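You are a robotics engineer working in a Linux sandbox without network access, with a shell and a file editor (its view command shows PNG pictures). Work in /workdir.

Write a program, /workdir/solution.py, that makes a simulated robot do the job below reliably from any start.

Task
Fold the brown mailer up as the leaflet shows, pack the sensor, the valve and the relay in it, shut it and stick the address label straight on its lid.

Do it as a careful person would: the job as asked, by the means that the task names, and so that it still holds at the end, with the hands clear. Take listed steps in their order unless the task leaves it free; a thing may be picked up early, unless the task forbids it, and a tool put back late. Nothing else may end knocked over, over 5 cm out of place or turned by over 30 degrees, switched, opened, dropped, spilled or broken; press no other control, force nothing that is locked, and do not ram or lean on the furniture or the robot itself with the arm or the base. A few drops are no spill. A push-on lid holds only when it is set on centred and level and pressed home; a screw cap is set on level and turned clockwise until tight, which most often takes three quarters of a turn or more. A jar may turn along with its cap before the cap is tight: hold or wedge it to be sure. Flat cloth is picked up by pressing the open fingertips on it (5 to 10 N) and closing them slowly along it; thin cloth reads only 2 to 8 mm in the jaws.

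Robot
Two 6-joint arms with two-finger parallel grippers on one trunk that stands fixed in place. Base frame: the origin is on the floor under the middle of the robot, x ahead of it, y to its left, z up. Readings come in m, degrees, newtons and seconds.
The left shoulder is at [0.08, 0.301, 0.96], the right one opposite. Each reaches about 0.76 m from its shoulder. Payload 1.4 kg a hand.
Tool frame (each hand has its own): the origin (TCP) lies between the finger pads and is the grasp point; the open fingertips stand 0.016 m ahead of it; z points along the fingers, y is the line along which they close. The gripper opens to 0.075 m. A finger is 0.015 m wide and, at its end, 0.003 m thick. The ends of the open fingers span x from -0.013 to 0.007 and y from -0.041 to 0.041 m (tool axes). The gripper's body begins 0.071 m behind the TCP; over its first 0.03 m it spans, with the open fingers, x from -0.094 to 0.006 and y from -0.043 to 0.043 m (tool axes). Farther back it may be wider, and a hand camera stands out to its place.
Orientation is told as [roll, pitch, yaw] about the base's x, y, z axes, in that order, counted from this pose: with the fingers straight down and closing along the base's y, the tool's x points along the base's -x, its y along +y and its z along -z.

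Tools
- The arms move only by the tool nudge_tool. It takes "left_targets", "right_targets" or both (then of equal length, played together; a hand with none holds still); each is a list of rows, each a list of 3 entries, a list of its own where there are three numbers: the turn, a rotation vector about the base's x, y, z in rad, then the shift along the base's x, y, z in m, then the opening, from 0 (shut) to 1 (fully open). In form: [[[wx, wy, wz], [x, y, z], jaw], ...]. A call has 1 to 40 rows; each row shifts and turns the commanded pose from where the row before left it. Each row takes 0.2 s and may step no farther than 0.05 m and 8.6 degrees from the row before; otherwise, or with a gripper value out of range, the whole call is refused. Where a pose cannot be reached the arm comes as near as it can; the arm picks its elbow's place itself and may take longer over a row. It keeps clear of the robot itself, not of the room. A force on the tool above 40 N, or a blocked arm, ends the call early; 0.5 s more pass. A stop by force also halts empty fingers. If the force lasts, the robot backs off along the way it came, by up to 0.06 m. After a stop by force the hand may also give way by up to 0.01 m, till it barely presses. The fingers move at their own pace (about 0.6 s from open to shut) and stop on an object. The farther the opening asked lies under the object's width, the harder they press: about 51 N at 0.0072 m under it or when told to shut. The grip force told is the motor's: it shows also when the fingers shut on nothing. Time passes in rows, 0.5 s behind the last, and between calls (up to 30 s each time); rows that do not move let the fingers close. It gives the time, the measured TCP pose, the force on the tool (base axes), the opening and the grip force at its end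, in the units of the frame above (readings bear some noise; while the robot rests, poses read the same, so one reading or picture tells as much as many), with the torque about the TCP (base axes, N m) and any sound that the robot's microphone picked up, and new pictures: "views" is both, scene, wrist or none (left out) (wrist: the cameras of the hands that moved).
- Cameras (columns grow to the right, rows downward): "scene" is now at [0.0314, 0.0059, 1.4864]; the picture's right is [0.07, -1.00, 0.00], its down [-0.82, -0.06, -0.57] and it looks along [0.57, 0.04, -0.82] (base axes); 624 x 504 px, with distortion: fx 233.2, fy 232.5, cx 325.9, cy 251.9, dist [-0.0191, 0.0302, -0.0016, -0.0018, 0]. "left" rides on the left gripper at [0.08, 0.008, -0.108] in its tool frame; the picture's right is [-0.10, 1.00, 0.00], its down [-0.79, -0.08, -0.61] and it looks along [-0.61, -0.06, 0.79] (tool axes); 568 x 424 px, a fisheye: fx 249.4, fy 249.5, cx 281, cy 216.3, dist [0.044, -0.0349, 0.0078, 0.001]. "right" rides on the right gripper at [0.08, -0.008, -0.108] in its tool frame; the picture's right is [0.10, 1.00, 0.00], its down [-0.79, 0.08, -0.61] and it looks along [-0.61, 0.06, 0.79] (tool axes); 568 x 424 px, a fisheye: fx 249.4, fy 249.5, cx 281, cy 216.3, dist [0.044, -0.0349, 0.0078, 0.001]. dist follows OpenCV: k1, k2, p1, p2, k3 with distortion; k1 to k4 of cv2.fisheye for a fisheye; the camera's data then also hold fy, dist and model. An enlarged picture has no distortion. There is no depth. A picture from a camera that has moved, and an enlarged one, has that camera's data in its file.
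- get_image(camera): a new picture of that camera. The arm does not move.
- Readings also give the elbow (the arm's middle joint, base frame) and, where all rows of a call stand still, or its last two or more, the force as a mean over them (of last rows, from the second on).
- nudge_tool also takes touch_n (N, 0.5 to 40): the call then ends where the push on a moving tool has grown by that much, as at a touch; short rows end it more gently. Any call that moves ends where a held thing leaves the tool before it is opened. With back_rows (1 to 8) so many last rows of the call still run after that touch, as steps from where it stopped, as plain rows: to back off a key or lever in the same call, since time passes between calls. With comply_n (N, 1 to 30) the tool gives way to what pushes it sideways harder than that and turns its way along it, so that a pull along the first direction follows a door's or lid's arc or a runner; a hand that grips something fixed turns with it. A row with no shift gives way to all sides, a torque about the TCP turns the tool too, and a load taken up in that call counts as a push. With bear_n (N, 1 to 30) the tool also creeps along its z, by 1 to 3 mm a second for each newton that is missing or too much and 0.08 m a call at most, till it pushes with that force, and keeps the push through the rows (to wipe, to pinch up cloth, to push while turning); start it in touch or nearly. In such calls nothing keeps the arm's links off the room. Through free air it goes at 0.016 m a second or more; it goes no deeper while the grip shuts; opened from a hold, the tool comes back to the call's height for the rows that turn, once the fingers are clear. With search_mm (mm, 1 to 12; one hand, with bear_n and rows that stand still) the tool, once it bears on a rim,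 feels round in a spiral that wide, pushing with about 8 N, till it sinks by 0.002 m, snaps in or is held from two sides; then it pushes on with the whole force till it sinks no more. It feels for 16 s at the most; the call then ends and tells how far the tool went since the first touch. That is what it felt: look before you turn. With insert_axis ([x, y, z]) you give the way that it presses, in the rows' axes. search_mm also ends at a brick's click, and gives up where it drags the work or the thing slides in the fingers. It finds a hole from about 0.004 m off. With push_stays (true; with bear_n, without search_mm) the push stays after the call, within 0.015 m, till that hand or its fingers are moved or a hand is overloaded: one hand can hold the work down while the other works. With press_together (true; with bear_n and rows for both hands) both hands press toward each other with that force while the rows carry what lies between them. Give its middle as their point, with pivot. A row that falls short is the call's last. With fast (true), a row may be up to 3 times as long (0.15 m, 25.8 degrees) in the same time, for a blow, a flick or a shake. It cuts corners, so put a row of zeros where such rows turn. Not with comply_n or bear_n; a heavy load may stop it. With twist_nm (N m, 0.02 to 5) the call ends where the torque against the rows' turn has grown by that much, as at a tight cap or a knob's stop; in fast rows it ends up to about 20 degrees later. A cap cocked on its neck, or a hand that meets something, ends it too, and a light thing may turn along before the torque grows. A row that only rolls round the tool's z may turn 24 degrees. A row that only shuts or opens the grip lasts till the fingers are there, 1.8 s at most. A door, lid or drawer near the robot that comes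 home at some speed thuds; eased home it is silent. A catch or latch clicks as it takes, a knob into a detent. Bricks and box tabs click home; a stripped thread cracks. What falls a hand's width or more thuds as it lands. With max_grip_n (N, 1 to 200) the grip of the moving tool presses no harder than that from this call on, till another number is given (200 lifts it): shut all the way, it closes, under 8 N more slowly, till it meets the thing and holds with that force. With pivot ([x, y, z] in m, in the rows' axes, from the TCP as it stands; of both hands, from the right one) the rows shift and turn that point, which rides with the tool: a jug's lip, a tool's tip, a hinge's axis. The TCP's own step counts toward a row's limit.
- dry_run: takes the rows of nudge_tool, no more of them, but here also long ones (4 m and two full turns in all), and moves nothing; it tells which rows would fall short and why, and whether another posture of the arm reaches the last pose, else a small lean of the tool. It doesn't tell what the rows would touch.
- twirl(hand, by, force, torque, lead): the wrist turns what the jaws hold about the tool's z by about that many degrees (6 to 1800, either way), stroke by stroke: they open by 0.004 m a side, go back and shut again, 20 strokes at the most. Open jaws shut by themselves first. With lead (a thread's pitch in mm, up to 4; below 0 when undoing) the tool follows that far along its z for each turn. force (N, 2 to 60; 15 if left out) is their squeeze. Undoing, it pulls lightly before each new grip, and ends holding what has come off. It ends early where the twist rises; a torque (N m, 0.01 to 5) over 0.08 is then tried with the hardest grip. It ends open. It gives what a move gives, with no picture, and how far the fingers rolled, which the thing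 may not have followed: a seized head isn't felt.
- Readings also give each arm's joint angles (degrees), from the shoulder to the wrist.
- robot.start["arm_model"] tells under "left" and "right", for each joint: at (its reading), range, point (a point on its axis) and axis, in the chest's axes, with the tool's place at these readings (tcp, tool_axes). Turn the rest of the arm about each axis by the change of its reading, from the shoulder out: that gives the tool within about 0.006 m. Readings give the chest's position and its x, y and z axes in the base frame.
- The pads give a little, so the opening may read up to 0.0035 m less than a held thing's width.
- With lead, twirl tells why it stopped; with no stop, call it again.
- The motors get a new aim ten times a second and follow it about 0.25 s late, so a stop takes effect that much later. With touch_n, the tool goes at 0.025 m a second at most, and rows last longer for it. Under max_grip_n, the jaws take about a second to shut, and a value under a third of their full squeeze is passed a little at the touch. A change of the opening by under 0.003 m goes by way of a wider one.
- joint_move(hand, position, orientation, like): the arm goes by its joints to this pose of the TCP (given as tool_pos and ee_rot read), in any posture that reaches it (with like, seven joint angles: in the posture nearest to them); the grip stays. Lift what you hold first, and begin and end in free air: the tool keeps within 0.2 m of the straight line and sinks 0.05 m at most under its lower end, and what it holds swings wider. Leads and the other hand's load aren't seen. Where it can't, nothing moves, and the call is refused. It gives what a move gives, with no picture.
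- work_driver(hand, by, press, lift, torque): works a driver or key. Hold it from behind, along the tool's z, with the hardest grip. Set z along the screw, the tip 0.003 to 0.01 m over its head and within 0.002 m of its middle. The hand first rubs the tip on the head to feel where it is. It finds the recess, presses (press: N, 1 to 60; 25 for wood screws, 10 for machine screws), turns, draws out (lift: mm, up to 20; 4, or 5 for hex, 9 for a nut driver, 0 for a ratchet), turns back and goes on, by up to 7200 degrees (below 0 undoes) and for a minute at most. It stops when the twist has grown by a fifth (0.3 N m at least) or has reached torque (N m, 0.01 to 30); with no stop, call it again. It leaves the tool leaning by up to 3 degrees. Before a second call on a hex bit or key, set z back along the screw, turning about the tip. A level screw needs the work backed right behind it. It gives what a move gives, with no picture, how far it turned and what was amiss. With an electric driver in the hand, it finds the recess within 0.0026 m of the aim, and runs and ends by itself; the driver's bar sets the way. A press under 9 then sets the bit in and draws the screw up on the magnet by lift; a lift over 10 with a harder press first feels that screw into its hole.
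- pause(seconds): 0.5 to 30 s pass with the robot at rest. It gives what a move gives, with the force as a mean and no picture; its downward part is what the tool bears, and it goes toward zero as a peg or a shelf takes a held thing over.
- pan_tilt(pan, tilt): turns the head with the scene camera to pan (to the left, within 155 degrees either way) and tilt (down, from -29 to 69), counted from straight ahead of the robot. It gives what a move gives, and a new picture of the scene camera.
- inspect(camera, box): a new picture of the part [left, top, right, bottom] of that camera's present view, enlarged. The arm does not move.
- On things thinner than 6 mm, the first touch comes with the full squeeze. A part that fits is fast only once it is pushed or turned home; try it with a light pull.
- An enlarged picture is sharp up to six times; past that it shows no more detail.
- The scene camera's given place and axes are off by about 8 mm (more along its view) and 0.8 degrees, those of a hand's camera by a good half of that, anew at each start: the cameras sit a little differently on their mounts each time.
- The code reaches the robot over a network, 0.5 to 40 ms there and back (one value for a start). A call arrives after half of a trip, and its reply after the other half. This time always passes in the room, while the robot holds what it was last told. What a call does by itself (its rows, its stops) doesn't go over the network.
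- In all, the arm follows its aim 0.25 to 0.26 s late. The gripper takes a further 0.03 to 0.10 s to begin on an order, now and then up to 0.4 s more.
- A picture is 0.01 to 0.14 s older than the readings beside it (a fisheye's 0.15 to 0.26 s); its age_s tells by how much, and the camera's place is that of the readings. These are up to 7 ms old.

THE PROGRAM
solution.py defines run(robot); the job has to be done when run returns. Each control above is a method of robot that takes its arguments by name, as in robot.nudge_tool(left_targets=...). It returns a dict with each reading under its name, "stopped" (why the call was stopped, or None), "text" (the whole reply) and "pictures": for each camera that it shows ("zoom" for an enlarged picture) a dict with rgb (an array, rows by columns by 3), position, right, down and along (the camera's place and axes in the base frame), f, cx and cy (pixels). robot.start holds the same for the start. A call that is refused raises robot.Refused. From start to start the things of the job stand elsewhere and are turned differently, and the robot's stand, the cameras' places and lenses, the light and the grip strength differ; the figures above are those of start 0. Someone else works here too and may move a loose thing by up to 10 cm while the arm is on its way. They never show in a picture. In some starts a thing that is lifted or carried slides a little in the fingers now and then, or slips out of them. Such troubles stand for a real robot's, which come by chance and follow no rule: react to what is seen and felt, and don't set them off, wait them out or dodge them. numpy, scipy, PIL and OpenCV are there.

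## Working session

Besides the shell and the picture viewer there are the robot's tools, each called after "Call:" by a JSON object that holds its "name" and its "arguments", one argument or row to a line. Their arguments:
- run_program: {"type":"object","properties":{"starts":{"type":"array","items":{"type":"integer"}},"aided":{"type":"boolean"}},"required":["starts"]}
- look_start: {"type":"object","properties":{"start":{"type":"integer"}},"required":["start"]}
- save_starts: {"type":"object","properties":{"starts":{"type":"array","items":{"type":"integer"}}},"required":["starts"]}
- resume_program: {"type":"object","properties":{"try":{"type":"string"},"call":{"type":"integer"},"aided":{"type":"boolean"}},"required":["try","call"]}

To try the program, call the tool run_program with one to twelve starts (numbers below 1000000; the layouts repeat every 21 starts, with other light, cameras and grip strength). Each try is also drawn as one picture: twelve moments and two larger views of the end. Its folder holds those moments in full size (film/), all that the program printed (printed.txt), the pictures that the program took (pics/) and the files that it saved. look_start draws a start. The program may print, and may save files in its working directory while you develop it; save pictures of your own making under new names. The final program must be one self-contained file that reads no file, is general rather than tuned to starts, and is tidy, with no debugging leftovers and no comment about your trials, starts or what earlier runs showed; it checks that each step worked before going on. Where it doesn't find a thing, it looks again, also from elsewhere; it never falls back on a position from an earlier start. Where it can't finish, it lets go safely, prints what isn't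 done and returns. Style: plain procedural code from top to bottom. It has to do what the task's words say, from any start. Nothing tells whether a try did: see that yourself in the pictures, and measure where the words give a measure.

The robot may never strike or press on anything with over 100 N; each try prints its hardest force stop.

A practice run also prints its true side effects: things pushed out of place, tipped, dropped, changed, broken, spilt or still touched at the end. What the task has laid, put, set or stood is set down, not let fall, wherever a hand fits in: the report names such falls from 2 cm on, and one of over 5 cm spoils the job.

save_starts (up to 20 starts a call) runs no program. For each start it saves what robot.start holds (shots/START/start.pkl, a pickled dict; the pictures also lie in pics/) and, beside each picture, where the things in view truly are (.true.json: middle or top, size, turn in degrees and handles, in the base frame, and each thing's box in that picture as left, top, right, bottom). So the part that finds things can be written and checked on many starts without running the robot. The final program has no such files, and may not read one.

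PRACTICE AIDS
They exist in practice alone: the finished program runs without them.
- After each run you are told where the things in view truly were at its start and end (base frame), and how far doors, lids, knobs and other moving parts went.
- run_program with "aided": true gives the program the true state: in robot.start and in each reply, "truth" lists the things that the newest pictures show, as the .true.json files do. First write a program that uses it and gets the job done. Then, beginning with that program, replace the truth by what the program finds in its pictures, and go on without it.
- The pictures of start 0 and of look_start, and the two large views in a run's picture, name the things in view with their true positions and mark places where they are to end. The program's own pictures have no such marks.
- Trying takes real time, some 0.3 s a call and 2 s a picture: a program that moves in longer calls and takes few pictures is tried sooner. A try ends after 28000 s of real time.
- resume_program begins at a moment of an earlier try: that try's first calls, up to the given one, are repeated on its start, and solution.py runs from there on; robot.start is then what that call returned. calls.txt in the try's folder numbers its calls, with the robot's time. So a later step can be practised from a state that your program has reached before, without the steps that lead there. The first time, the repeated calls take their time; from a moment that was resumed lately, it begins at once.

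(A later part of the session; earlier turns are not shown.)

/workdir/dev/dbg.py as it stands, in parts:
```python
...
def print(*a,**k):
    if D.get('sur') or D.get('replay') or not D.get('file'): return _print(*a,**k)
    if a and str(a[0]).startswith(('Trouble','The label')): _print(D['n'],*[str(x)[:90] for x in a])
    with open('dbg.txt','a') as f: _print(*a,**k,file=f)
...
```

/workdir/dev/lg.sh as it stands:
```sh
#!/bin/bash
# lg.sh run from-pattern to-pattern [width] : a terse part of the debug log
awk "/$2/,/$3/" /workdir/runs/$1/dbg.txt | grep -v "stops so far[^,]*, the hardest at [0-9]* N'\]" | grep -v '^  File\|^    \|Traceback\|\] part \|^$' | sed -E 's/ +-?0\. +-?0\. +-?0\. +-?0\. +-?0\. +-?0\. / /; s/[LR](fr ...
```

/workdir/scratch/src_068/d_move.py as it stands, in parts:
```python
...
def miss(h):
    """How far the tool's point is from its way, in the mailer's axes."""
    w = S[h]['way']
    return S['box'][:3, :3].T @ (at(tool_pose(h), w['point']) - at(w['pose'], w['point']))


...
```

```bash
cd /workdir && cat dev/tk.sh; for s in 0 5 24 35 37 39 23 32; do echo == $s; awk '/CHECKPOINT 19/,/CHECKPOINT 20|Trouble/' runs/068_start$s/dbg.txt | grep -E 'steer|\] lid|swing|let go|pressed|l at' | sed -E 's/[LR](front|back)ear=[0-9]+ //g; s/[LR](outer|inner|walltop)=(8[6-9]|9[0-2]) //g; s/[LR]lidwing=(8[89]|9[0-3]) //g; s/front=9[01] //; s/ +/ /g' | cut -c1-150 | head -16; done; diff scratch/src_066/h_lid.py src/h_lid.py
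```

```text
#!/bin/bash
for d in "$@"; do echo "== $d"; awk '/CHECKPOINT 19/{f=1} NR==1&&!/calib|margin/{f=1} f' $d/dbg.txt | grep -E "look|steer|swing| l at|\] lid|Trouble|!|margin|raised|tipped" | python3 -c "
import sys,re
for l in sys.stdin:
    a,_,b=l.partition('|')
    print(re.sub(r'rot.*','',a.strip())[:110],' '.join(re.findall(r'(?:tuckflap|\blid|\bback)=-?\d+',b)),*re.findall(r'box.*',b))
"; done
== 0
[336] lid 22.0 | lid=24 box[8. 0. 1.] y-0 t0
[338] lid 23.536748521389114 90.6022562642404 53.346568315928 | lid=24 box[ 5. -3. 1.] y0 t0
[343] steer [-0.3 -1.1 -1.5] [1.5 4.3 2.6] in 0.0 gap 74.8 74.3 | tuckflap=71 lid=39 box[ 4. -3. 1.] y0 t0
[344] steer [-0.9 1.7 -2.3] [1.8 2.7 4. ] in 2.6 gap 67.2 67.1 | tuckflap=89 lid=44 box[ 4. -3. 1.] y0 t0
[345] steer [-1.6 0.8 -1. ] [2.5 2. 4.6] in 1.2 gap 60.5 60.1 | tuckflap=98 lid=47 box[ 4. -3. 1.] y0 t0
[346] steer [-1.3 0.6 -1.5] [3. 1.3 5.5] in 1.2 gap 54.7 54.5 | tuckflap=108 lid=50 box[ 4. -3. 1.] y0 t0
[347] steer [-1.6 0.1 -0.6] [3.7 1.1 5.8] in 0.4 gap 48.9 48.6 | tuckflap=115 lid=52 box[ 4. -3. 1.] y0 t0
[348] steer [-1.6 3.5 2. ] [ 4.3 -1.2 5.4] in 2.5 gap 48.9 48.6 | tuckflap=118 lid=53 box[ 4. -3. 1.] y0 t0
[349] steer [-0.9 5.2 2.1] [ 4.7 -5. 5. ] in 4.5 gap 48.9 48.6 | tuckflap=120 lid=60 box[ 4. -3. 1.] y0 t0
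[350] steer [-0.4 7.5 5.9] [ 4.8 -10.7 2.9] in 6.8 gap 48.7 48.6 | tuckflap=121 lid=62 box[ 4. -3. 1.] y0 t0
[350] l at [ 24.6 -35. 84.5] miss [-0.4 7.5 5.9] rot [ 2.1 -0.3 2.9] F [-0.6 -2.4 3.8] gap 48.7 grip 0
[351] swing | tuckflap=121 lid=62 box[ 4. -3. 1.] y0 t0
[352] l at [ 20.8 -21.5 70.2] miss [ -4.2 -9.9 -13.8] rot [-2.4 1.9 0.2] F [-1.3 -2.3 2.6] gap 66.3 grip 0
[353] let go | tuckflap=84 lid=96 box[ 4. -3. 1.] y0 t0
[354] pressed l at [ 27.1 -18.6 66.4] miss [ 2.1 -4.9 -2.1] rot [-1.6 -0.3 -0.6] F [-1. -2.8 12.9] gap 65.9 grip 0
[355] pressed | tuckflap=84 lid=96 box[ 4. -3. 1.] y0 t0
== 5
[372] lid 25.0 | lid=21 box[0. 0. 1.] y1 t0
[374] lid 21.032805162409517 88.05978265791967 54.74675205845912 | lid=21 box[-2. 1. 1.] y1 t0
[379] steer [-0.9 -0.7 0.9] [4.1 2. 1.8] in -1.1 gap 74.8 74.3 | tuckflap=71 lid=36 box[-2. 1. 1.] y1 t0
[380] steer [-1.3 2.3 -0.9] [4.6 0.3 2.7] in 2.5 gap 67.1 67.1 | tuckflap=92 lid=40 box[-2. 1. 1.] y-0 t0
[381] steer [-2.4 2.1 -0.3] [ 5.5 -1.3 3.1] in 2.0 gap 60.6 60.1 | tuckflap=103 lid=43 box[-2. 1. 1.] y-0 t0
[382] steer [-3.3 1. -0.6] [ 6.8 -2.1 3.6] in 1.2 gap 54.6 54.5 | tuckflap=111 lid=45 box[-2. 1. 1.] y-0 t0
[383] steer [-2.3 2. 0.1] [ 7.8 -3.6 3.9] in 1.7 gap 49.1 48.6 | tuckflap=120 lid=46 box[-2. 1. 1.] y-0 t0
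[384] steer [-1.2 6.2 2.9] [ 8.2 -7.7 3.4] in 4.5 gap 49.0 48.6 | tuckflap=122 lid=45 box[-2. 1. 1.] y-0 t0
[385] steer [0.2 8.3 5.2] [ 8.1 -13.6 2. ] in 6.7 gap 49.0 48.6 | tuckflap=122 lid=44 box[-2. 1. 1.] y-0 t0
[386] steer [ 0.9 8.5 10.4] [ 7.8 -19.9 -1.8] in 7.4 gap 49.0 48.6 | tuckflap=124 lid=50 box[-2. 1. 1.] y-0 t0
[386] l at [ 25.9 -34. 89. ] miss [ 0.9 8.5 10.4] rot [ 3.7 -1.1 4.1] F [ 0.1 -0.8 3. ] gap 49.0 grip 1
[387] swing | tuckflap=124 lid=50 box[-2. 1. 1.] y-0 t0
[388] l at [ 33.4 37.3 138.2] miss [ 8.4 49. 54.2] rot [13.3 -4.5 2.8] F [-6.9 -5. 17.7] gap 66.8 grip 6
[389] let go | tuckflap=77 lid=26 box[0. 7. 1.] y-3 t0
[390] pressed l at [ 34.8 39. 135. ] miss [ 9.8 52.8 66.5] rot [13. -6.3 2.3] F [-13.3 -7.6 28.1] gap 66.2 grip 1
[391] pressed | tuckflap=78 lid=24 box[0. 7. 1.] y-3 t0
== 24
[408] lid 25.0 | lid=21 box[1. 0. 1.] y-0 t0
[410] lid 22.719109269228156 89.63186041348538 52.530496701399706 | lid=21 box[1. 2. 1.] y0 t0
[415] steer [-0.8 0. -2.1] [ 2.3 -1.1 1.9] in 1.3 gap 75.0 74.3 | tuckflap=73 lid=37 box[1. 2. 1.] y0 t0
[416] steer [-1.6 2.7 -0.9] [ 3. -3.2 2.8] in 2.8 gap 67.2 67.1 | tuckflap=89 lid=41 box[1. 2. 1.] y0 t0
[417] steer [-2. 2.2 -0.9] [ 3.8 -4.9 3.6] in 2.3 gap 60.4 60.1 | tuckflap=100 lid=44 box[1. 2. 1.] y0 t0
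[418] steer [-2.6 2.3 -0.2] [ 4.8 -6.6 4.1] in 2.2 gap 54.6 54.5 | tuckflap=109 lid=45 box[1. 2. 1.] y0 t0
[419] steer [-3.1 1.1 -0.8] [ 6.1 -7.5 4.6] in 1.3 gap 48.7 48.6 | tuckflap=117 lid=47 box[1. 2. 1.] y0 t0
[420] steer [-2.3 3.2 1.2] [ 7. -9.7 4.5] in 2.5 gap 48.7 48.6 | tuckflap=119 lid=47 box[1. 2. 1.] y0 t0
[421] steer [-0.8 4.8 4. ] [ 7.3 -13. 3.3] in 3.6 gap 48.6 48.6 | tuckflap=120 lid=49 box[1. 2. 1.] y0 t0
[422] steer [0.6 6.9 8.5] [ 7.1 -18.2 0.1] in 6.0 gap 48.6 48.6 | tuckflap=122 lid=52 box[1. 2. 1.] y0 t0
[422] l at [ 25.6 -35.6 87.2] miss [0.6 6.9 8.5] rot [ 2.2 -0.3 3.2] F [-1.5 -1.1 2.6] gap 48.6 grip 1
[423] swing | tuckflap=122 lid=52 box[1. 2. 1.] y0 t0
[424] l at [ 18.1 -20.7 69. ] miss [ -6.9 -9.1 -15. ] rot [-2.4 2. 0.4] F [-0.6 -1.6 2.2] gap 65.8 grip 0
[425] let go | tuckflap=85 lid=94 box[1. 4. 1.] y-1 t0
[426] pressed l at [ 24.3 -19.4 63. ] miss [-0.7 -5.7 -5.4] rot [-2.3 0.1 -0. ] F [-2.5 -2.7 11.4] gap 65.7 grip 0
[427] pressed | tuckflap=83 lid=96 box[1. 4. 1.] y-1 t0
== 35
[406] lid 22.0 | lid=20 box[-1. 2. 1.] y-0 t0
[408] lid 24.170901112388236 87.09985876275552 51.36943299859276 | lid=20 box[-1. 0. 1.] y0 t0
[412] steer [-1.9 -0.7 -2.1] [3.4 1.8 2.4] in 0.7 gap 75.2 74.3 | tuckflap=72 lid=39 box[-1. 0. 1.] y0 t0
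[413] steer [-2.2 0.5 -1. ] [4.3 1.3 3. ] in 0.9 gap 67.5 67.1 | tuckflap=87 lid=44 box[-1. 0. 1.] y0 t0
[414] steer [-3. 1.5 -1.3] [5.5 0.1 3.8] in 1.9 gap 60.7 60.1 | tuckflap=102 lid=46 box[-1. 0. 1.] y0 t0
[415] steer [-3.2 0.1 -0.7] [ 6.7 -0.1 4.2] in 0.4 gap 54.6 54.5 | tuckflap=109 lid=49 box[-1. 0. 1.] y0 t0
[416] steer [-1.6 0.8 -0.8] [ 7.4 -0.8 4.7] in 1.1 gap 48.9 48.6 | tuckflap=119 lid=49 box[-1. 0. 1.] y0 t0
[417] steer [-0.7 6.4 2.3] [ 7.7 -5.2 4.6] in 5.0 gap 49.0 48.6 | tuckflap=121 lid=46 box[-1. 0. 1.] y0 t0
[418] steer [-0.5 8.7 5.7] [ 7.9 -11.4 3. ] in 7.0 gap 48.7 48.6 | tuckflap=122 lid=47 box[-1. 0. 1.] y0 t0
[419] steer [ 0.8 8.4 11.2] [ 7.6 -17.6 -1.2] in 7.2 gap 48.7 48.6 | tuckflap=122 lid=52 box[-1. 0. 1.] y0 t0
[419] l at [ 25.8 -34.1 89.8] miss [ 0.8 8.4 11.2] rot [ 3.5 -0.8 3.1] F [-0.7 -0.4 2.6] gap 48.7 grip 1
[420] swing | tuckflap=123 lid=52 box[-1. 0. 1.] y0 t0
[421] l at [ 23.3 -15.6 79.7] miss [-1.7 -3.9 -4.3] rot [-1. 0.1 -0.1] F [-1.4 -0.9 3.6] gap 65.8 grip 0
[422] let go | tuckflap=59 lid=87 box[-0. 2. 1.] y-1 t0
[423] pressed l at [26.4 -9.4 70.9] miss [1.4 4.3 2.4] rot [ 0.8 -1. 0.1] F [-0.1 -0.9 11.1] gap 65.6 grip 0
[424] pressed | tuckflap=40 lid=90 box[-0. 2. 1.] y-1 t0
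== 37
[371] lid 25.0 | lid=22 box[ 3. -4. 1.] y-0 t0
[373] lid 24.27211949781085 89.8473726526665 56.38543432888226 | lid=22 box[ 1. -4. 1.] y1 t0
[378] steer [-0.6 -0.8 1.6] [4.8 4.2 5.8] in -1.6 gap 75.0 74.3 | tuckflap=68 lid=38 box[ 1. -4. 1.] y1 t0
[379] steer [-0.6 1.3 0.3] [5.1 3.4 5.9] in 0.9 gap 67.4 67.1 | tuckflap=86 lid=44 box[ 1. -4. 1.] y1 t0
[380] steer [-1.9 2.2 -0.3] [5.8 1.8 6.4] in 2.1 gap 60.3 60.1 | tuckflap=101 lid=48 box[ 1. -4. 1.] y1 t0
[381] steer [-1.7 1.1 0.1] [6.5 1. 6.5] in 0.9 gap 54.7 54.5 | tuckflap=108 lid=51 box[ 1. -4. 1.] y1 t0
[382] steer [-2.1 1.2 -1.4] [ 7.3 -0.1 7.3] in 1.6 gap 48.9 48.6 | tuckflap=112 lid=58 box[ 1. -4. 1.] y1 t0
[383] steer [-1.5 3.9 0.9] [ 8. -2.8 7.5] in 3.3 gap 48.9 48.6 | tuckflap=115 lid=58 box[ 1. -4. 1.] y1 t0
[384] steer [-0.8 5.6 5.9] [ 8.3 -6.6 5.5] in 3.9 gap 48.8 48.6 | tuckflap=115 lid=59 box[ 1. -4. 1.] y1 t0
[385] steer [0.1 6.6 6.5] [ 8.2 -11.6 3.2] in 5.9 gap 48.8 48.6 | tuckflap=117 lid=63 box[ 1. -4. 1.] y1 t0
[385] l at [ 25.1 -35.9 85.1] miss [0.1 6.6 6.5] rot [ 2.7 -0.4 2.3] F [-0.4 -2.2 3.5] gap 48.8 grip 0
[386] swing | tuckflap=117 lid=63 box[ 1. -4. 1.] y1 t0
[387] l at [ 21. -20.7 72.7] miss [ -4. -9.1 -11.3] rot [-2. 1.4 0.3] F [ 0. -0.5 2.5] gap 66.2 grip 0
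[388] let go | tuckflap=84 lid=95 box[ 1. -3. 1.] y-0 t0
[389] pressed l at [ 25.4 -20. 65.2] miss [ 0.4 -6.3 -3.3] rot [-1.6 -0.3 -0.4] F [-1.6 -2.8 11.4] gap 65.8 grip 0
[390] pressed | tuckflap=81 lid=98 box[ 1. -3. 1.] y-0 t0
== 39
[366] lid 22.0 | lid=22 box[ 8. -2. 1.] y-1 t0
[368] lid 22.399891922043764 89.68940929369491 51.75877408911712 | lid=22 box[ 6. -3. 1.] y-0 t0
[374] steer [-1.9 0.7 1.1] [1.5 2.7 6.5] in -0.1 gap 75.1 74.3 | tuckflap=70 lid=36 box[ 6. -3. 1.] y-0 t0
[375] steer [-2.4 3.1 0.6] [2.5 0.6 6.8] in 2.4 gap 67.1 67.1 | tuckflap=87 lid=40 box[ 6. -3. 1.] y-0 t0
[376] steer [-3.2 3.4 0.1] [ 3.8 -1.8 7.3] in 2.9 gap 60.5 60.1 | tuckflap=98 lid=43 box[ 6. -3. 1.] y-0 t0
[377] steer [-3.3 1.6 -1.5] [ 5.1 -3.1 8.3] in 2.1 gap 54.9 54.5 | tuckflap=106 lid=46 box[ 6. -3. 1.] y-0 t0
[378] steer [-3.2 0.5 -0.7] [ 6.4 -3.6 8.7] in 0.7 gap 49.3 48.6 | tuckflap=114 lid=47 box[ 6. -3. 1.] y-0 t0
[379] steer [-3.1 3.1 0.1] [ 7.6 -5.8 9.1] in 2.8 gap 48.8 48.6 | tuckflap=117 lid=48 box[ 6. -3. 1.] y-0 t0
[380] steer [-1.6 4.6 3.3] [ 8.2 -9. 8.1] in 3.6 gap 48.8 48.6 | tuckflap=118 lid=51 box[ 6. -3. 1.] y-0 t0
[381] steer [-0.1 5.9 8.1] [ 8.3 -13.4 5.1] in 5.1 gap 48.7 48.6 | tuckflap=119 lid=54 box[ 6. -3. 1.] y-0 t0
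[381] l at [ 24.9 -36.6 86.8] miss [-0.1 5.9 8.1] rot [2.3 0.8 3.8] F [-1.4 -1.7 2.8] gap 48.7 grip 1
[382] swing | tuckflap=119 lid=54 box[ 6. -3. 1.] y-0 t0
[383] l at [ 19.9 -14.1 79.2] miss [-5.1 -2.5 -4.8] rot [-0.4 1.8 0.6] F [ 0.2 -1.7 3.7] gap 65.7 grip 0
[384] let go | tuckflap=63 lid=85 box[ 6. -3. 1.] y-0 t0
[385] pressed l at [ 25. -10.2 70.3] miss [0. 3.5 1.8] rot [0.3 0.4 0.4] F [-0.1 -1. 10.8] gap 65.8 grip 0
[386] pressed | tuckflap=44 lid=88 box[ 6. -3. 1.] y-0 t0
== 23
[443] lid 25.0 | lid=19 box[ 0. -6. 1.] y0 t0
[445] lid 21.730266699917195 83.68352700772083 55.50024396012447 | lid=19 box[1. 0. 1.] y1 t0
[451] steer [0.4 0.5 0.2] [ 3.1 -1.8 6.9] in 0.3 gap 75.0 74.3 | tuckflap=68 lid=39 box[1. 0. 1.] y1 t0
[452] steer [0.5 1. 1.1] [ 2.9 -2.3 6.5] in 0.3 gap 67.1 67.1 | tuckflap=81 lid=44 box[1. 0. 1.] y1 t0
[453] steer [-0.3 3.5 2. ] [ 3. -4.5 6.1] in 2.2 gap 60.6 60.1 | tuckflap=98 lid=45 box[1. 0. 1.] y1 t0
[454] steer [-0.9 2.8 2. ] [ 3.4 -6.2 5.5] in 1.6 gap 54.4 54.5 | tuckflap=106 lid=48 box[1. 0. 1.] y1 t0
[455] steer [-1.4 1.2 1. ] [ 4. -6.9 5.2] in 0.6 gap 48.7 48.6 | tuckflap=112 lid=52 box[1. 0. 1.] y1 t0
[456] steer [-0.7 5. 3.4] [ 4.2 -10.1 4.4] in 3.3 gap 48.7 48.6 | tuckflap=114 lid=52 box[1. 0. 1.] y1 t0
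[457] steer [-0.5 11.1 7.9] [ 4.4 -17.9 2.1] in 8.7 gap 48.6 48.6 | tuckflap=118 lid=50 box[1. 0. 1.] y1 t0
[458] steer [-0.4 9.9 10.3] [ 4.6 -25.4 -1.6] in 8.8 gap 48.6 48.6 | tuckflap=118 lid=55 box[-0. 0. 1.] y1 t0
[458] l at [ 24.6 -32.6 88.9] miss [-0.4 9.9 10.3] rot [ 5.6 -0.2 3.5] F [-0.8 -0.7 3.3] gap 48.6 grip 1
[459] swing | tuckflap=118 lid=55 box[-0. 0. 1.] y1 t0
[460] l at [ 33.4 40.1 135.1] miss [ 8.4 51.8 51.1] rot [15.4 -2.3 0.5] F [-3.2 -3.4 16.2] gap 67.8 grip 16
[461] let go | tuckflap=77 lid=29 box[2. 7. 1.] y-3 t0
[462] pressed l at [ 33.4 40.4 131.1] miss [ 8.4 54.1 62.7] rot [16.1 -3.2 0.5] F [-7.9 -9.2 27.6] gap 67.2 grip 14
[463] pressed | tuckflap=75 lid=28 box[2. 7. 1.] y-3 t0
== 32
[372] lid 25.0 | lid=20 box[0. 3. 1.] y0 t0
[374] lid 24.879378024734535 86.11499416117604 51.46404058473414 | lid=20 box[0. 4. 1.] y0 t0
[379] steer [-3. -1.6 -1.8] [3.6 1.3 4.7] in -0.2 gap 74.5 74.3 | tuckflap=72 lid=38 box[0. 4. 1.] y0 t0
[380] steer [-3. 1.4 -2.3] [ 4.8 -0. 6.1] in 2.4 gap 67.2 67.1 | tuckflap=91 lid=43 box[0. 4. 1.] y0 t0
[381] steer [-3.5 -0.1 -1.8] [ 6.2 -0.2 7. ] in 0.7 gap 60.0 60.1 | tuckflap=101 lid=47 box[0. 4. 1.] y0 t0
[382] steer [-3. 1.2 -1.2] [ 7.4 -1.3 7.7] in 1.6 gap 54.3 54.5 | tuckflap=112 lid=48 box[0. 4. 1.] y0 t0
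[383] steer [-1. 4.9 1.7] [ 7.8 -4.6 7.7] in 3.7 gap 48.5 48.6 | tuckflap=119 lid=47 box[0. 4. 1.] y0 t0
[384] steer [0.2 9.7 3.7] [ 7.7 -11.2 7.3] in 7.4 gap 48.5 48.6 | tuckflap=119 lid=45 box[0. 4. 1.] y0 t0
[385] steer [0.5 9.8 9.1] [ 7.5 -17.9 4.4] in 7.1 gap 48.5 48.6 | tuckflap=119 lid=48 box[0. 4. 1.] y0 t0
[386] steer [ 0.9 7.7 14.4] [ 7.2 -23.4 -1.1] in 6.1 gap 48.5 48.6 | tuckflap=118 lid=55 box[0. 4. 1.] y0 t0
[386] l at [ 25.9 -34.8 93.1] miss [ 0.9 7.7 14.4] rot [ 4.3 -1. 4.6] F [-0.9 -0.2 3.5] gap 48.5 grip 1
[387] swing | tuckflap=118 lid=55 box[0. 4. 1.] y0 t0
[388] l at [ 32.9 33.1 137.1] miss [ 7.9 44.7 53.1] rot [13.4 -4.5 1.2] F [-8.4 -5.1 19.1] gap 68.4 grip 19
[389] let go | tuckflap=83 lid=29 box[2. 9. 1.] y-3 t0
[390] pressed l at [ 34.1 33.7 133.4] miss [ 9.1 47.4 65. ] rot [12.7 -6.5 0.9] F [-14.2 -10.1 30. ] gap 67.4 grip 14
[391] pressed | tuckflap=79 lid=27 box[2. 9. 1.] y-3 t0
6c6
< SQUEEZE = 124  # how far it is bent while the lid comes down; it clears the front wall from 105 degrees on
---
> SQUEEZE = 118  # how far it is bent while the lid comes down; it clears the front wall from 103 degrees on
144,145c144,145
< def on_corner(lid, tuck, effort=1):
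<     """The way with one fingertip on the lid and one on the tuck flap, and the crease between them close to the palm."""
---
> def on_corner(lid, tuck, push=0, slack=0):
>     """The way with the front fingertip on the tuck flap, which pushes toward the lid's hinge, and the other one behind the lid."""
148,150c148,149
<     push = np.interp(tuck, [S['folds']['tuck'], TUCK], [0, 3.5])
<     force = push * T[:3, 2] + (180 - push * (CORNER + 115 * cos(tuck))) / (115 - CORNER) * L[:3, 2] - 0.5 * push * L[:3, 1]
<     return astride((rear + front) / 2, max(lid + tuck / 2 - 90, -50), [6, 0, 16], effort * force, np.linalg.norm(rear - front))
---
>     jaw, inward = min(np.linalg.norm(rear - front) + slack, OPEN), unit(at(L, [25, 124, 0]) - front)
>     return astride(front, lid + tuck / 2 - 90, [6, -jaw / 2, 16], push * (inward - 0.15 * np.cross(X, inward)), jaw) | {'inward': inward}
161,164c160,163
<     lid, tuck = lid_angle() + 2, S['folds']['tuck'] + 8
<     first = on_corner(lid, tuck, 0)
<     travel(left=[shifted(first, [-80, 0, 45], jaw=first['jaw']), shifted(first, [-10, 10, 30])])
<     move(step=10, left=[shifted(first, [0, 4, 4])])
---
>     lid, rest = lid_angle(), fold('tuck')
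>     first = on_corner(lid + 2, rest + 6, slack=4)
>     travel(left=[shifted(first, [-80, 0, 45], jaw=first['jaw']), shifted(first, [-10, 4, 30])])
>     move(step=10, left=[shifted(first, [0, 0, 4])])
167,174c166,172
<     for t in np.linspace(0, 1, 6):
<         now = max(lid, 30 + 14 * t)
<         pinned('left', hold, [on_corner(now, np.interp(t, [0, 0.8, 1], [tuck, SQUEEZE - 4, SQUEEZE]))])
<         debug('steer', miss('left'), S['box'][:3, :3].T @ S['left']['trim'][:3])
<         along = panel('lid', now)[:3, 1]
<         off = S['box'][:3, :3] @ miss('left')
<         S['left']['trim'][:3] -= 0.6 * (t < 0.7) * (off - along * min(off @ along, 0))
<     pinned('left', hold, [on_corner(max(a, lid), SQUEEZE) for a in (52, 58, 64)], 6)
---
>     for angle, tuck in ((36, 74), (40, 88), (42, 100), (43, 109), (44, SQUEEZE), (46, SQUEEZE), (54, SQUEEZE), (63, SQUEEZE)):
>         w = on_corner(max(angle, lid + 4), tuck, 5.5 * (min(tuck, TUCK) - rest) / (TUCK - rest), np.interp(tuck, [74, SQUEEZE], [8, 4]))
>         pinned('left', hold, [w], 6)
>         off = miss('left')
>         S['left']['trim'][:3] -= S['box'][:3, :3] @ (0.4 * off + 0.4 * w['inward'] * (off @ w['inward']))
>         debug('steer', off, S['box'][:3, :3].T @ S['left']['trim'][:3], 'in %.1f' % (off @ w['inward']), 'gap %.1f %.1f' % (gap('left'), w['jaw']))
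>         if PEEK: peek('', 'left')
180a179,193
> def raise_lid(hold):
>     """Pushes a lid that hangs too low back up, by the edge of the tuck flap."""
>     def on_edge(lid, push=0, off=0):
>         edge = at(inv(S['box']) @ panel('tuck', lid), [-25, 299, CARD / 2])
>         return aim(edge - off * Y, [0.6, 0.25, -1], Y, [0, 4, 0], push * (Y + 0.2 * Z), jaw=0)
> 
>     start = lid_angle()
>     travel(left=[shifted(on_edge(start, 0, 14), [-30, 0, 60], jaw=0), on_edge(start, 0, 14)])
>     pinned('left', hold, [on_edge(start, 1)] + [on_edge(a, 2) for a in np.linspace(start - 8, -20, 7)], 10)
>     rep('left', 'raised'); peek('raised', c=(0, 20, 110), half=200)
>     pinned('left', hold, [on_edge(0), on_edge(20, 0, 10), shifted(on_edge(30, 0, 20), -60 * X)], 15)
>     lift(right=0)
>     S['folds']['lid'] = 100 - fold('back')
> 
> 
188,189c201,202
< def see_lid():
<     """Measures from the side how far the lid is shut."""
---
> def view_lid():
>     """Measures from the side how far the lid is shut, and where the box stands for the left hand."""
191c204
<         return {**S['folds'], 'lid': lid + 90 - fold('back'), 'tuck': 85 if lid > 66 else 48}
---
>         return {**S['folds'], 'lid': lid + 90 - fold('back'), 'tuck': 85 if lid > 66 else 52}
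193c206
<     travel(left=[aim([-125, 0, 170], X - Z, Y, jaw=OPEN)], right=[parked('right') | {'jaw': None}])
---
>     travel(left=[aim([-125, 0, 170], X - Z, Y, jaw=OPEN)])
198a212
>     debug('lid', lid_angle(), fold('back'), fold('tuck'))
199a214,218
> 
> 
> def see_lid():
>     travel(right=[parked('right') | {'jaw': None}])
>     view_lid()
```

```bash
cd /workdir && for d in runs/066_start* runs/065_start* runs/064_start*; do echo -n "${d#runs/}: "; awk '/CHECKPOINT 19/,/CHECKPOINT 20|Trouble/' $d/dbg.txt | python3 -c "
import sys,re
o=[]
for l in sys.stdin:
    t=re.search(r'tuckflap=(\d+)',l); d=re.search(r' lid=(-?\d+)',l)
    if 'steer' in l and t and d: o.append(t[1]+'/'+d[1])
    if '] l at' in l: o.append(re.sub(r' +',' ',re.search(r'at.*?miss.*?\]',l)[0]))
    if ('swing' in l or 'let go' in l) and t and d: o.append('*'+t[1]+'/'+d[1])
print(' '.join(o)[:190])
"; done | grep -v ': $'
```

```text
066_start0: 56/40 61/45 73/50 85/56 98/62 89/71 *69/84 *48/90
066_start1: 55/37 66/40 84/44 95/50 104/59 115/63 *114/82 *82/96
066_start11: 59/36 65/42 82/46 98/52 110/60 114/65 *113/86 *81/98
066_start13: 55/38 66/43 82/46 96/53 109/60 112/66 *110/87 *82/97
066_start15: 59/37 68/42 88/46 100/53 115/63 127/63 *127/82 *82/97
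066_start17: 56/38 64/44 78/49 92/56 108/62 107/71 *103/89 *81/98
066_start19: 56/37 67/41 82/45 96/52 108/57 128/53 *131/71 *82/97
066_start2: 59/34 69/38 85/41 101/47 115/54 117/58 *118/80 *87/92
066_start4: 53/37 61/42 77/47 89/53 104/59 108/64 *103/85 *90/86
066_start7: 57/38 64/41 82/46 97/52 105/63 119/63 *120/84 *81/98
066_start9: 57/37 65/42 83/45 96/51 104/63 118/64 *117/82 *82/97
065_start10: 59/38 67/42 80/47 92/54 106/59 111/64 *100/88 *82/97
065_start13: 57/38 66/40 83/45 97/50 108/58 126/57 *129/70 *90/88
065_start15: 58/34 76/36 90/41 106/46 120/52 124/53 *127/72 *90/88
065_start16: 54/35 64/42 81/46 95/52 110/59 113/68 *111/88 *81/98
065_start18: 52/38 61/42 75/47 88/52 101/58 114/61 *103/81 *82/96
065_start3: 56/37 65/40 83/45 96/51 109/60 114/66 *112/86 *81/98
065_start6: 59/38 70/40 86/44 101/50 109/60 120/60 *120/80 *84/95
065_start8: 57/38 72/41 91/45 106/51 116/58 132/49 *132/70 *86/94
064_start0: 54/39 62/44 75/49 91/56 103/60 112/71 *112/90 *81/98
064_start12: 55/39 63/43 79/47 93/54 106/60 114/71 *113/89 *81/98
064_start13: 58/38 67/40 83/44 99/51 108/60 139/51 *150/72 *84/96
064_start14: 56/38 67/41 82/46 97/53 111/59 134/57 *138/73 *83/96
064_start2: 58/37 72/38 86/42 102/48 109/59 125/62 *137/69 *84/95
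064_start3: 57/38 66/42 85/46 98/52 110/59 128/62 *137/70 *82/97
064_start5: 60/38 69/39 87/42 105/48 113/57 135/52 *137/70 *87/92
064_start7: 57/37 64/41 82/44 96/51 105/62 133/48 *137/71 *83/96
```

```bash
cd /workdir && dev/tk.sh runs/066_start1 runs/066_start19 runs/065_start8 runs/066_start17 | grep -v look | sed -E 's/ +/ /g' | awk '/==/{n=0} n++<11'; dev/tk.sh runs/068_start35 runs/068_start39 | sed -E 's/ +/ /g' | grep -v "look" | awk '/==/{n=0;print} n++>13' | head -70
```

```text
== runs/066_start1
[336] steer [ -0.8 -10. -8. ] [ 2.2 -2.8 0.8] tuckflap=55 lid=37 box[-4. -7. 1.] y1 t0
[337] steer [-0.1 -4.9 -3.2] [2.7 3.8 4.6] tuckflap=66 lid=40 box[-4. -7. 1.] y1 t0
[338] steer [-1.5 -4.2 -4.2] [2.7 6.8 6.5] tuckflap=84 lid=44 box[-4. -7. 1.] y1 t0
[339] steer [-1.6 -7. -5.1] [3.6 9.6 8.6] tuckflap=95 lid=50 box[-4. -7. 1.] y1 t0
[340] steer [ -1.1 -10.2 -8.2] [ 4.5 13.8 11.7] tuckflap=104 lid=59 box[-4. -7. 1.] y1 t0
[341] steer [-1.6 -4.2 -9.3] [ 4.5 13.8 11.7] tuckflap=115 lid=63 box[-4. -7. 1.] y1 t0
[342] l at [ 22.8 -21. 78.2] miss [ -2.2 0.9 -10.8] 
[343] swing tuckflap=114 lid=82 box[-4. -7. 1.] y1 t0
[344] l at [ 20. -20.8 69.4] miss [ -5. -9.1 -14.6] 
[346] pressed l at [ 26.8 -13.9 64.8] miss [ 1.8 -0.2 -3.7] 
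== runs/066_start19
[380] steer [-3.2 -7.2 -8.6] [ 3.8 -0. 2.4] tuckflap=56 lid=37 box[-1. -0. 1.] y0 t0
[381] steer [-2.4 -6.5 -8.1] [5.8 5.4 5.5] tuckflap=67 lid=41 box[-1. -0. 1.] y0 t0
[382] steer [-2.8 -4.9 -6.7] [ 7.2 10.4 8.7] tuckflap=82 lid=45 box[-1. -0. 1.] y0 t0
[383] steer [ -3.9 -6.6 -10.1] [ 8.9 14.2 11.5] tuckflap=96 lid=52 box[-1. -0. 1.] y0 t0
[384] steer [ -2.8 -9.1 -10.7] [11.2 19.6 15.7] tuckflap=108 lid=57 box[-1. -0. 1.] y0 t0
[385] steer [-1.5 8.5 -5.2] [11.2 19.6 15.7] tuckflap=128 lid=53 box[-1. -0. 1.] y0 t0
[386] l at [23.1 -7.8 85.6] miss [-1.9 14.1 -3.4] 
[387] swing tuckflap=131 lid=71 box[-1. -0. 1.] y0 t0
[388] l at [ 19.6 -22.7 66.8] miss [ -5.4 -11. -17.2] 
[390] pressed l at [ 27.3 -17.8 63.3] miss [ 2.3 -4. -5.2] 
== runs/065_start8
[380] steer [ -3.3 -9.5 -10.7] [ 3.5 3.3 -0.2] tuckflap=57 lid=38 box[-4. -1. 1.] y1 t0
[381] steer [-3.7 -6.6 -9. ] [ 5.5 10.4 3.9] tuckflap=72 lid=41 box[-4. -1. 1.] y1 t0
[382] steer [ -4.5 -4.7 -10. ] [ 7.8 15.6 7.3] tuckflap=91 lid=45 box[-4. -1. 1.] y1 t0
[383] steer [ -5.4 -5.7 -13.1] [10.4 20.3 10.6] tuckflap=106 lid=51 box[-4. -1. 1.] y1 t0
[384] steer [ -3.8 -7.2 -14.9] [13.7 26.3 15.3] tuckflap=116 lid=58 box[-4. 0. 1.] y1 t0
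[385] steer [-1.2 12.4 -6. ] [13.7 26.3 15.3] tuckflap=132 lid=49 box[-4. 0. 1.] y1 t0
[386] l at [24.1 -6.3 84.3] miss [-0.9 15.6 -4.8] 
[387] swing tuckflap=132 lid=70 back=84 box[-4. 1. 1.] y-0 t0
[388] l at [ 17.6 -17.7 67.7] miss [ -7.4 -6. -16.3] 
[390] pressed l at [ 25.6 -13. 62.6] miss [ 0.6 0.8 -5.9] 
== runs/066_start17
[387] steer [-4.9 -6.9 -8.6] [ 2. 2.2 -0. ] tuckflap=56 lid=38 box[-0. 2. 1.] y-0 t0
[388] steer [-3.4 -7. -8.9] [4.9 7.5 3.1] tuckflap=64 lid=44 box[-1. 2. 1.] y-0 t0
[389] steer [-3.7 -6.1 -8.8] [ 7. 12.9 6.6] tuckflap=78 lid=49 box[-1. 2. 1.] y-0 t0
[390] steer [ -4.1 -8.2 -12.4] [ 9.2 17.8 10.1] tuckflap=92 lid=56 box[-1. 2. 1.] y-0 t0
[391] steer [ -2.6 -10. -14.4] [11.7 24.5 15.3] tuckflap=108 lid=62 box[-1. 2. 1.] y-0 t0
[392] steer [ -2.7 -6.1 -14.2] [11.7 24.5 15.3] tuckflap=107 lid=71 box[-1. 2. 1.] y-0 t0
[393] l at [ 23.5 -23.1 71.8] miss [ -1.5 -1.2 -17.2] 
[394] swing tuckflap=103 lid=89 box[-1. 3. 1.] y-0 t0
[395] l at [ 17.7 -20.4 68.4] miss [ -7.3 -8.8 -15.6] 
[397] pressed l at [ 25.6 -17. 64.4] miss [ 0.6 -3.3 -4.1] 
== runs/068_start35
[423] pressed l at [26.4 -9.4 70.9] miss [1.4 4.3 2.4] 
[429] lid 49.0 tuckflap=55 lid=53 back=86 box[-0. 2. 1.] y-2 t0
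[431] lid 49.03955777932134 86.29681623554664 53.24396538535725 tuckflap=55 lid=53 back=86 box[ 1. -2. 1.] y-1 t0
Trouble: the lid does not stay shut 
[440] lid 49.0 tuckflap=55 lid=53 back=86 box[-1. 1. 1.] y-1 t0
[442] lid 48.86798246160512 86.32541757701568 53.54705239526025 tuckflap=55 lid=53 back=86 box[-0. -1. 1.] y-0 t0
[451] raised l at [-28.6 77.2 228.8] miss [-3.6 7.9 4.3] 
[452] raised tuckflap=54 lid=-16 box[-1. 1. 1.] y-1 t0
[466] pinch l at [-37.1 60.6 207.5] miss [0.9 2.9 2.2] 
[467] turned -32 l at [-38.9 95.6 167.4] miss [-0.9 6.3 -0.1] 
[472] tipped l at [-63.8 -34. 106. ] miss [ -5.8 -23.3 -27.5] 
[484] lid 10.0 back=84 box[-0. 2. 1.] y-0 t0
[486] lid 4.47110666220415 78.19470400884993 50.59168288607065 back=84 box[-0. -0. 1.] y0 t0
margin 487 left -41 0 [ 16. 78. 14. 131. 22. -76.] 
margin 488 left -19 0 [ 24. 80. 14. 110. 18. -56.] 
margin 489 left -19 0 [ 24. 80. 14. 110. 18. -56.] 
margin 490 left -19 0 [ 24. 80. 14. 110. 18. -56.] 
margin 491 left -19 0 [ 24. 80. 14. 110. 18. -56.] 
[492] steer [12.1 51.9 28.2] [ 6.8 -44.1 19.6] in 24.6 gap 75.0 74.3 tuckflap=85 lid=-8 box[ 8. 15. 19.] y-12 t11
! 493 ['stopped in row 5 (left hand): the held thing left the tool; the commanded pose is now the measured one 
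[494] steer [-3.7 31.9 37.7] [ 8.3 -59.7 6.2] in 8.2 gap 67.0 67.1 lid=-9 tuckflap=74 box[-6. -5. 27.] y-4 t16
[495] steer [-4.6 26.5 36.8] [ 10.2 -72.6 -7.3] in 6.5 gap 62.5 60.1 lid=-4 tuckflap=80 box[-5. -6. 28.] y-4 t17
[496] steer [-5.1 25.4 35.3] [ 12.2 -85.4 -20.1] in 7.4 gap 57.8 54.5 lid=-2 tuckflap=86 box[-6. -8. 29.] y-3 t17
[497] steer [-4.7 19. 34.8] [ 14.1 -93.9 -33.6] in 2.5 gap 56.9 48.6 lid=3 tuckflap=88 box[ -6. -10. 30.] y-2 t18
[498] steer [-4.5 16.8 33.3] [ 15.9 -101.6 -46.6] in 2.5 gap 56.8 48.6 lid=8 tuckflap=88 box[ -6. -11. 31.] y-1 t19
! 499 ['stopped in row 3 (left hand): the force on the tool passed its limit at 40 N (the readings are from af 
[500] steer [-1.5 15. 34.1] [ 16.5 -109.8 -59.6] in 5.7 gap 56.8 48.6 lid=23 tuckflap=88 box[ -3. -14. 34.] y1 t20
! 501 ['stopped in row 3 (left hand): the force on the tool passed its limit at 44 N (the readings are from af 
! 502 ['stopped in row 3 (left hand): the force on the tool passed its limit at 48 N (the readings are from af 
! 503 ['stopped in row 3 (left hand): the force on the tool passed its limit at 48 N (the readings are from af 
Trouble: a move ended short: stopped in row 3 (left hand): the force on the tool passed its limit at 48 N (the 
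[510] lid 10.0 tuckflap=69 lid=6 back=84 box[-1. 2. 1.] y-0 t0
[512] lid 6.943320586933538 77.48641888259716 51.90002594002908 tuckflap=69 lid=6 back=84 box[-2. 0. 1.] y0 t0
! 519 ["right hand out of reach, approached as far as the arm can: row 9 (row 9: the arm would meet the robot' 
[522] lid 10.0 box[-1. 2. 1.] y0 t0
[524] lid 8.054456551825638 76.8600377022787 53.45902664379472 box[-1. 0. 1.] y0 t0
margin 525 left -28 0 [ 20. 75. 14. 118. 20. -64.] 
margin 526 left -5 0 [ 28. 78. 14. 91. 18. -39.] 
margin 527 left -5 0 [ 28. 78. 14. 91. 18. -39.] 
margin 528 left -5 0 [ 28. 78. 14. 91. 18. -39.] 
margin 529 left -5 0 [ 28. 78. 14. 91. 18. -39.] 
! 530 ["right hand out of reach, approached as far as the arm can: row 1 (row 1: the arm would meet the robot' 
! 531 ["right hand out of reach, approached as far as the arm can: row 1 (row 1: the arm would meet the robot' 
! 532 ["right hand out of reach, approached as far as the arm can: row 1 (row 1: the arm would meet the robot' 
! 533 ["right hand out of reach, approached as far as the arm can: row 1 (row 1: the arm would meet the robot' 
! 534 ["right hand out of reach, approached as far as the arm can: row 1 (row 1: the arm would meet the robot' 
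! 535 ["right hand out of reach, approached as far as the arm can: row 1 (row 1: the arm would meet the robot' 
! 536 ["right hand out of reach, approached as far as the arm can: row 1 (row 1: the arm would meet the robot' 
! 537 ["right hand out of reach, approached as far as the arm can: row 1 (row 1: the arm would meet the robot' 
! 538 ["right hand out of reach, approached as far as the arm can: row 1 (row 1: the arm would meet the robot' 
! 539 ["right hand out of reach, approached as far as the arm can: row 1 (row 1: the arm would meet the robot' 
! 540 ["right hand out of reach, approached as far as the arm can: row 1 (row 1: the arm would meet the robot' 
! 541 ["right hand out of reach, approached as far as the arm can: row 1 (row 1: the arm would meet the robot' 
! 542 ["right hand out of reach, approached as far as the arm can: row 1 (row 1: the arm would meet the robot' 
[542] steer [-5.8 0.9 12.5] [-4.1 -5.5 11.2] in -6.8 gap 74.8 74.3 tuckflap=70 lid=37 box[-1. 0. 1.] y0 t0
! 543 ["right hand out of reach, approached as far as the arm can: row 1 (row 1: the arm would meet the robot' 
! 544 ["right hand out of reach, approached as far as the arm can: row 1 (row 1: the arm would meet the robot' 
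! 545 ["right hand out of reach, approached as far as the arm can: row 1 (row 1: the arm would meet the robot' 
! 546 ["right hand out of reach, approached as far as the arm can: row 1 (row 1: the arm would meet the robot' 
[546] steer [-4.3 2.5 6.4] [-2.4 -6.2 8.5] in -1.1 gap 67.6 67.1 tuckflap=84 lid=45 box[-1. 0. 1.] y0 t0
! 547 ["right hand out of reach, approached as far as the arm can: row 1 (row 1: the arm would meet the robot' 
! 548 ["right hand out of reach, approached as far as the arm can: row 1 (row 1: the arm would meet the robot' 
! 549 ["right hand out of reach, approached as far as the arm can: row 1 (row 1: the arm would meet the robot' 
[549] steer [-4.4 3.6 3.9] [-0.6 -8.1 7.2] in 1.4 gap 60.2 60.1 tuckflap=99 lid=48 box[-1. 0. 1.] y0 t0
! 550 ["right hand out of reach, approached as far as the arm can: row 1 (row 1: the arm would meet the robot' 
! 551 ["right hand out of reach, approached as far as the arm can: row 1 (row 1: the arm would meet the robot' 
[551] steer [-4.7 1.3 0.9] [ 1.3 -8.9 7. ] in 0.8 gap 54.5 54.5 tuckflap=106 lid=52 box[-2. 0. 1.] y0 t0
! 552 ["right hand out of reach, approached as far as the arm can: row 1 (row 1: the arm would meet the robot' 
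! 553 ["right hand out of reach, approached as far as the arm can: row 1 (row 1: the arm would meet the robot' 
```

```bash
cd /workdir && dev/lg.sh 068_start31 'calib' 'zzz' 230 | grep -v "^ done" | head -90
```

```text
[29] calibration [-0.1 -0.5 0.9 0.6 1.1 1.7] [-0.3 2.1 -2.9 3.9 0.1 -2.1] [array([-5.1, 1.8, 3.8]), array([ 2.1, -0.3, -0.6])] 0.71 8 | box[-5. 0. 1.] y-1 t0
[32] look [-0.1 -0. 0. ] {} 0.98 | box[-5. 0. 1.] y-1 t0
CHECKPOINT 01 call 33 t 52.9
[33] route [[470.8 24.6 144.8]
 [459. 0. 270. ]] | box[-5. 0. 1.] y-1 t0
[39] look [-15.1 -4.2 -12.7] {} 0.98 | box[-19. 0. 2.] y-14 t0
[45] look [-17.7 1.6 -17.3] {} 0.97 | box[-19. 6. 2.] y-18 t0
[51] look [-17.4 5.9 -13.4] {} 0.97 | box[-17. 11. 2.] y-14 t0
[57] look [-13.3 1.8 -13.7] {} 0.98 | box[-10. 5. 2.] y-14 t0
[63] look [-2. 1.2 0.9] {} 0.97 | box[1. 5. 2.] y-0 t0
CHECKPOINT 02 call 63 t 123.6
[66] look left [ 1.7 -0.3 -0.2] [ 0.1 0.4 0.6 -0.1 -0.2 -0.1] 0.94 | box[3. 4. 2.] y-1 t0
[71] in [ 2.5 -2.8 0.7] | box[1. 4. 1.] y-1 t0
[76] catch True [ -5.2 -3.5 -10.6] | Lbackear=27 box[1. 4. 2.] y-1 t0
[82] look [-1.4 0.5 0.1] {'back_earL': 96} 0.95 | box[1. 4. 1.] y-1 t0
CHECKPOINT 03 call 82 t 159.3
[85] pinch 2.1 [ 1.1 -1.3 0.8] | box[3. 4. 2.] y-1 t0
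[86] tilted [-1.5 -1.4 1.3] | front=11 Rfrontear=1 back=2 box[ 2. -10. 43.] y0 t35
[90] look [0.8 2.3 0.3] {'front': 11} 0.8 | Rfrontear=1 box[4. 7. 2.] y0 t0
[93] look left [ 1.6 -0.6 0. ] [ 0.2 0.4 0.5 0.6 -0.3 0.3] 0.78 | front=1 Rfrontear=1 box[3. 4. 2.] y-0 t0
[100] 178 [-14.6 -12.9 -8.6] | Rfrontear=1 box[2. 5. 1.] y-1 t0
[101] 178b [-15.6 -12.4 -9. ] | box[2. 5. 1.] y-1 t0
[105] look [-1.5 1. -0.1] {'front': 86, 'front_earL': -39, 'front_earR': -39} 0.71 | Rfrontear=1 box[2. 5. 1.] y-1 t0
[105] edge front 0.01 86.0 | Rfrontear=1 box[3. 4. 1.] y-1 t0
CHECKPOINT 04 call 105 t 220.8
[108] look right [ 2.4 -1.5 -0.5] [ 0.4 0.6 2.7 0.3 -0.1 -0.4] 0.96 | box[3. 4. 1.] y-1 t0
[110] in [-4.7 -3.1 -0. ] | box[1. 6. 2.] y-1 t0
[115] catch True [ 3.1 -3.1 -9.8] | Rbackear=28 box[1. 6. 2.] y-1 t0
[121] look [-2.5 1.8 0.4] {'back_earR': 94} 0.67 | Rfrontear=1 box[1. 6. 1.] y-1 t0
CHECKPOINT 05 call 121 t 255.1
[121] edge front_earL 0.02 -39.0 | Rfrontear=1 box[3. 4. 1.] y-1 t0
[124] look left [ 0. -0.6 -0.2] [ 0.2 0. 0.7 -0.1 -0.2 0.2] 0.53 | Rfrontear=1 box[3. 4. 1.] y-1 t0
[129] ear [ -0.6 -37.4 7.9] | front=-1 box[-2. 14. 2.] y-1 t0
[133] look [-6.6 13.1 0.2] {'front': 86} 0.7 | box[-3. 17. 2.] y-1 t0
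[133] edge front_earL 0.02 90 | box[4. 4. 2.] y-1 t0
CHECKPOINT 06 call 133 t 284.9
[133] edge front_earR 0.01 -39.0 | box[4. 4. 2.] y-1 t0
[136] look right [-0.2 0.4 0.3] [-0.1 -0. -0.4 0. 0.1 -0.2] 0.46 | front=-1 box[4. 4. 2.] y-1 t0
[139] ear [ -1.1 -37.9 7.7] | box[ 8. 11. 2.] y-1 t0
[143] look [ 4.6 7.2 -0.6] {'front': 86} 0.7 | box[ 8. 11. 2.] y-1 t0
[143] edge front_earR 0.02 90 | box[4. 4. 2.] y-1 t0
CHECKPOINT 07 call 143 t 310.4
[146] look left [2.4 0.1 0.1] [-0. 0.6 1.4 -0.3 -0.6 0. ] 0.71 | box[4. 4. 2.] y-1 t0
[151] down | box[1. 4. 2.] y-1 t0
[152] up [ 7.5 -0.7 3.2] | box[1. 4. 2.] y-1 t0
[156] look [-1.6 -0.8 0.1] {'outerL': 36} 0.65 | box[1. 4. 2.] y-1 t0
CHECKPOINT 08 call 156 t 340.6
 margin 157 right -3 0 [23. 74. 14. 81. 95. 22.]
[163] raised r at [89. 71.1 49.2] miss [-1. 0.3 0.9] rot [-0.5 0.5 -0.1] F [-1.4 4.9 4.3] gap 2.0 grip 58
[164] look [ 1.2 -61.5 0.4] {'back': 44} 0.37 | back=44 box[4. 6. 1.] y-1 t0
[170] raised r at [97.3 50.6 34.3] miss [ 7.3 -7.2 -15.5] rot [-3. 0.8 -1.7] F [-0.8 5.6 -0.5] gap 1.9 grip 58
[171] look [ 4.4 -13.6 -0.3] {'back': 48} 0.15 | Rbackear=86 back=60 box[8. 1. 1.] y-5 t0
 ! 172 ['stopped in row 8 (left hand): the force on the tool passed its limit at 40 N (the readings are from after the stop); ']
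[178] raised r at [92. 48.7 45.8] miss [ 2. -1.7 -3.2] rot [-0.6 0.2 0.3] F [-0.9 2.9 1.9] gap 1.9 grip 58
[179] look [ 1.4 -13.5 -0. ] {'back': 53} 0.28 | back=67 box[6. 7. 1.] y-2 t0
[185] raised r at [91.3 39.7 37.7] miss [ 1.3 -6.7 -10.4] rot [-1.6 -0.1 1. ] F [-0.3 3.1 2.7] gap 2.0 grip 58
[186] look [ -0.6 -14.3 -0.1] {'back': 57} 0.24 | back=70 box[5. 9. 1.] y-1 t0
[192] raised r at [96.8 32.5 31.1] miss [ 6.8 -10.1 -15.8] rot [-2.7 0.1 -0. ] F [0.5 1.7 1.7] gap 1.9 grip 58
[193] look [ 8.5 -14.5 -1.2] {'back': 67} 0.26 | Rbackear=86 back=74 box[9. 5. 1.] y-4 t0
 ! 194 ['stopped in row 8 (left hand): the force on the tool passed its limit at 40 N (the readings are from after the stop); ']
[200] raised r at [93.7 33. 34.9] miss [ 3.7 -7.5 -11.2] rot [-1.5 -0.3 0.7] F [-0.3 1.5 3. ] gap 2.2 grip 58
[201] look [ 3.4 -12.1 -0.9] {'back': 70} 0.3 | front=1 back=78 box[7. 9. 1.] y-2 t0
[207] raised r at [92.7 31.2 32.4] miss [ 2.7 -8.1 -13.2] rot [-1.7 -0.5 0.7] F [0.4 1.1 4.7] gap 2.2 grip 58
[208] look [ 3. -13.4 -0.7] {'back': 72} 0.35 | front=1 back=81 box[ 7. 10. 1.] y-1 t0
[214] raised r at [92.2 32.1 37.1] miss [ 2.2 -6.6 -8.1] rot [-1. -0.6 1. ] F [0. 2.6 3.1] gap 2.0 grip 58
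[215] look [ 2.5 -14. -0.4] {'back': 73} 0.32 | front=1 back=82 box[ 6. 12. 1.] y-1 t0
[220] look [-6.4 -0.8 -0.5] {'back': 73} 0.12 | Rbackear=86 back=68 front=1 box[-2. 19. 1.] y-2 t0
<run_path>.Failed: the mailer does not look as it should
 | Rbackear=86 back=68 front=1 box[-2. 19. 1.] y-2 t0
Trouble: the mailer does not look as it should
[224] look [-4.7 8.5 -0.1] {'back': 48} 0.31 | Rbackear=85 box[-1. 17. 2.] y-2 t0
<run_path>.Failed: the mailer does not look as it should
 | Rbackear=85 box[-1. 17. 2.] y-2 t0
Trouble: the mailer does not look as it should
[228] look [-4.9 8.5 -0. ] {'back': 48} 0.29 | Rbackear=85 box[-1. 17. 2.] y-2 t0
<run_path>.Failed: the mailer does not look as it should
 | Rbackear=85 box[-1. 17. 2.] y-2 t0
Trouble: the mailer does not look as it should
```

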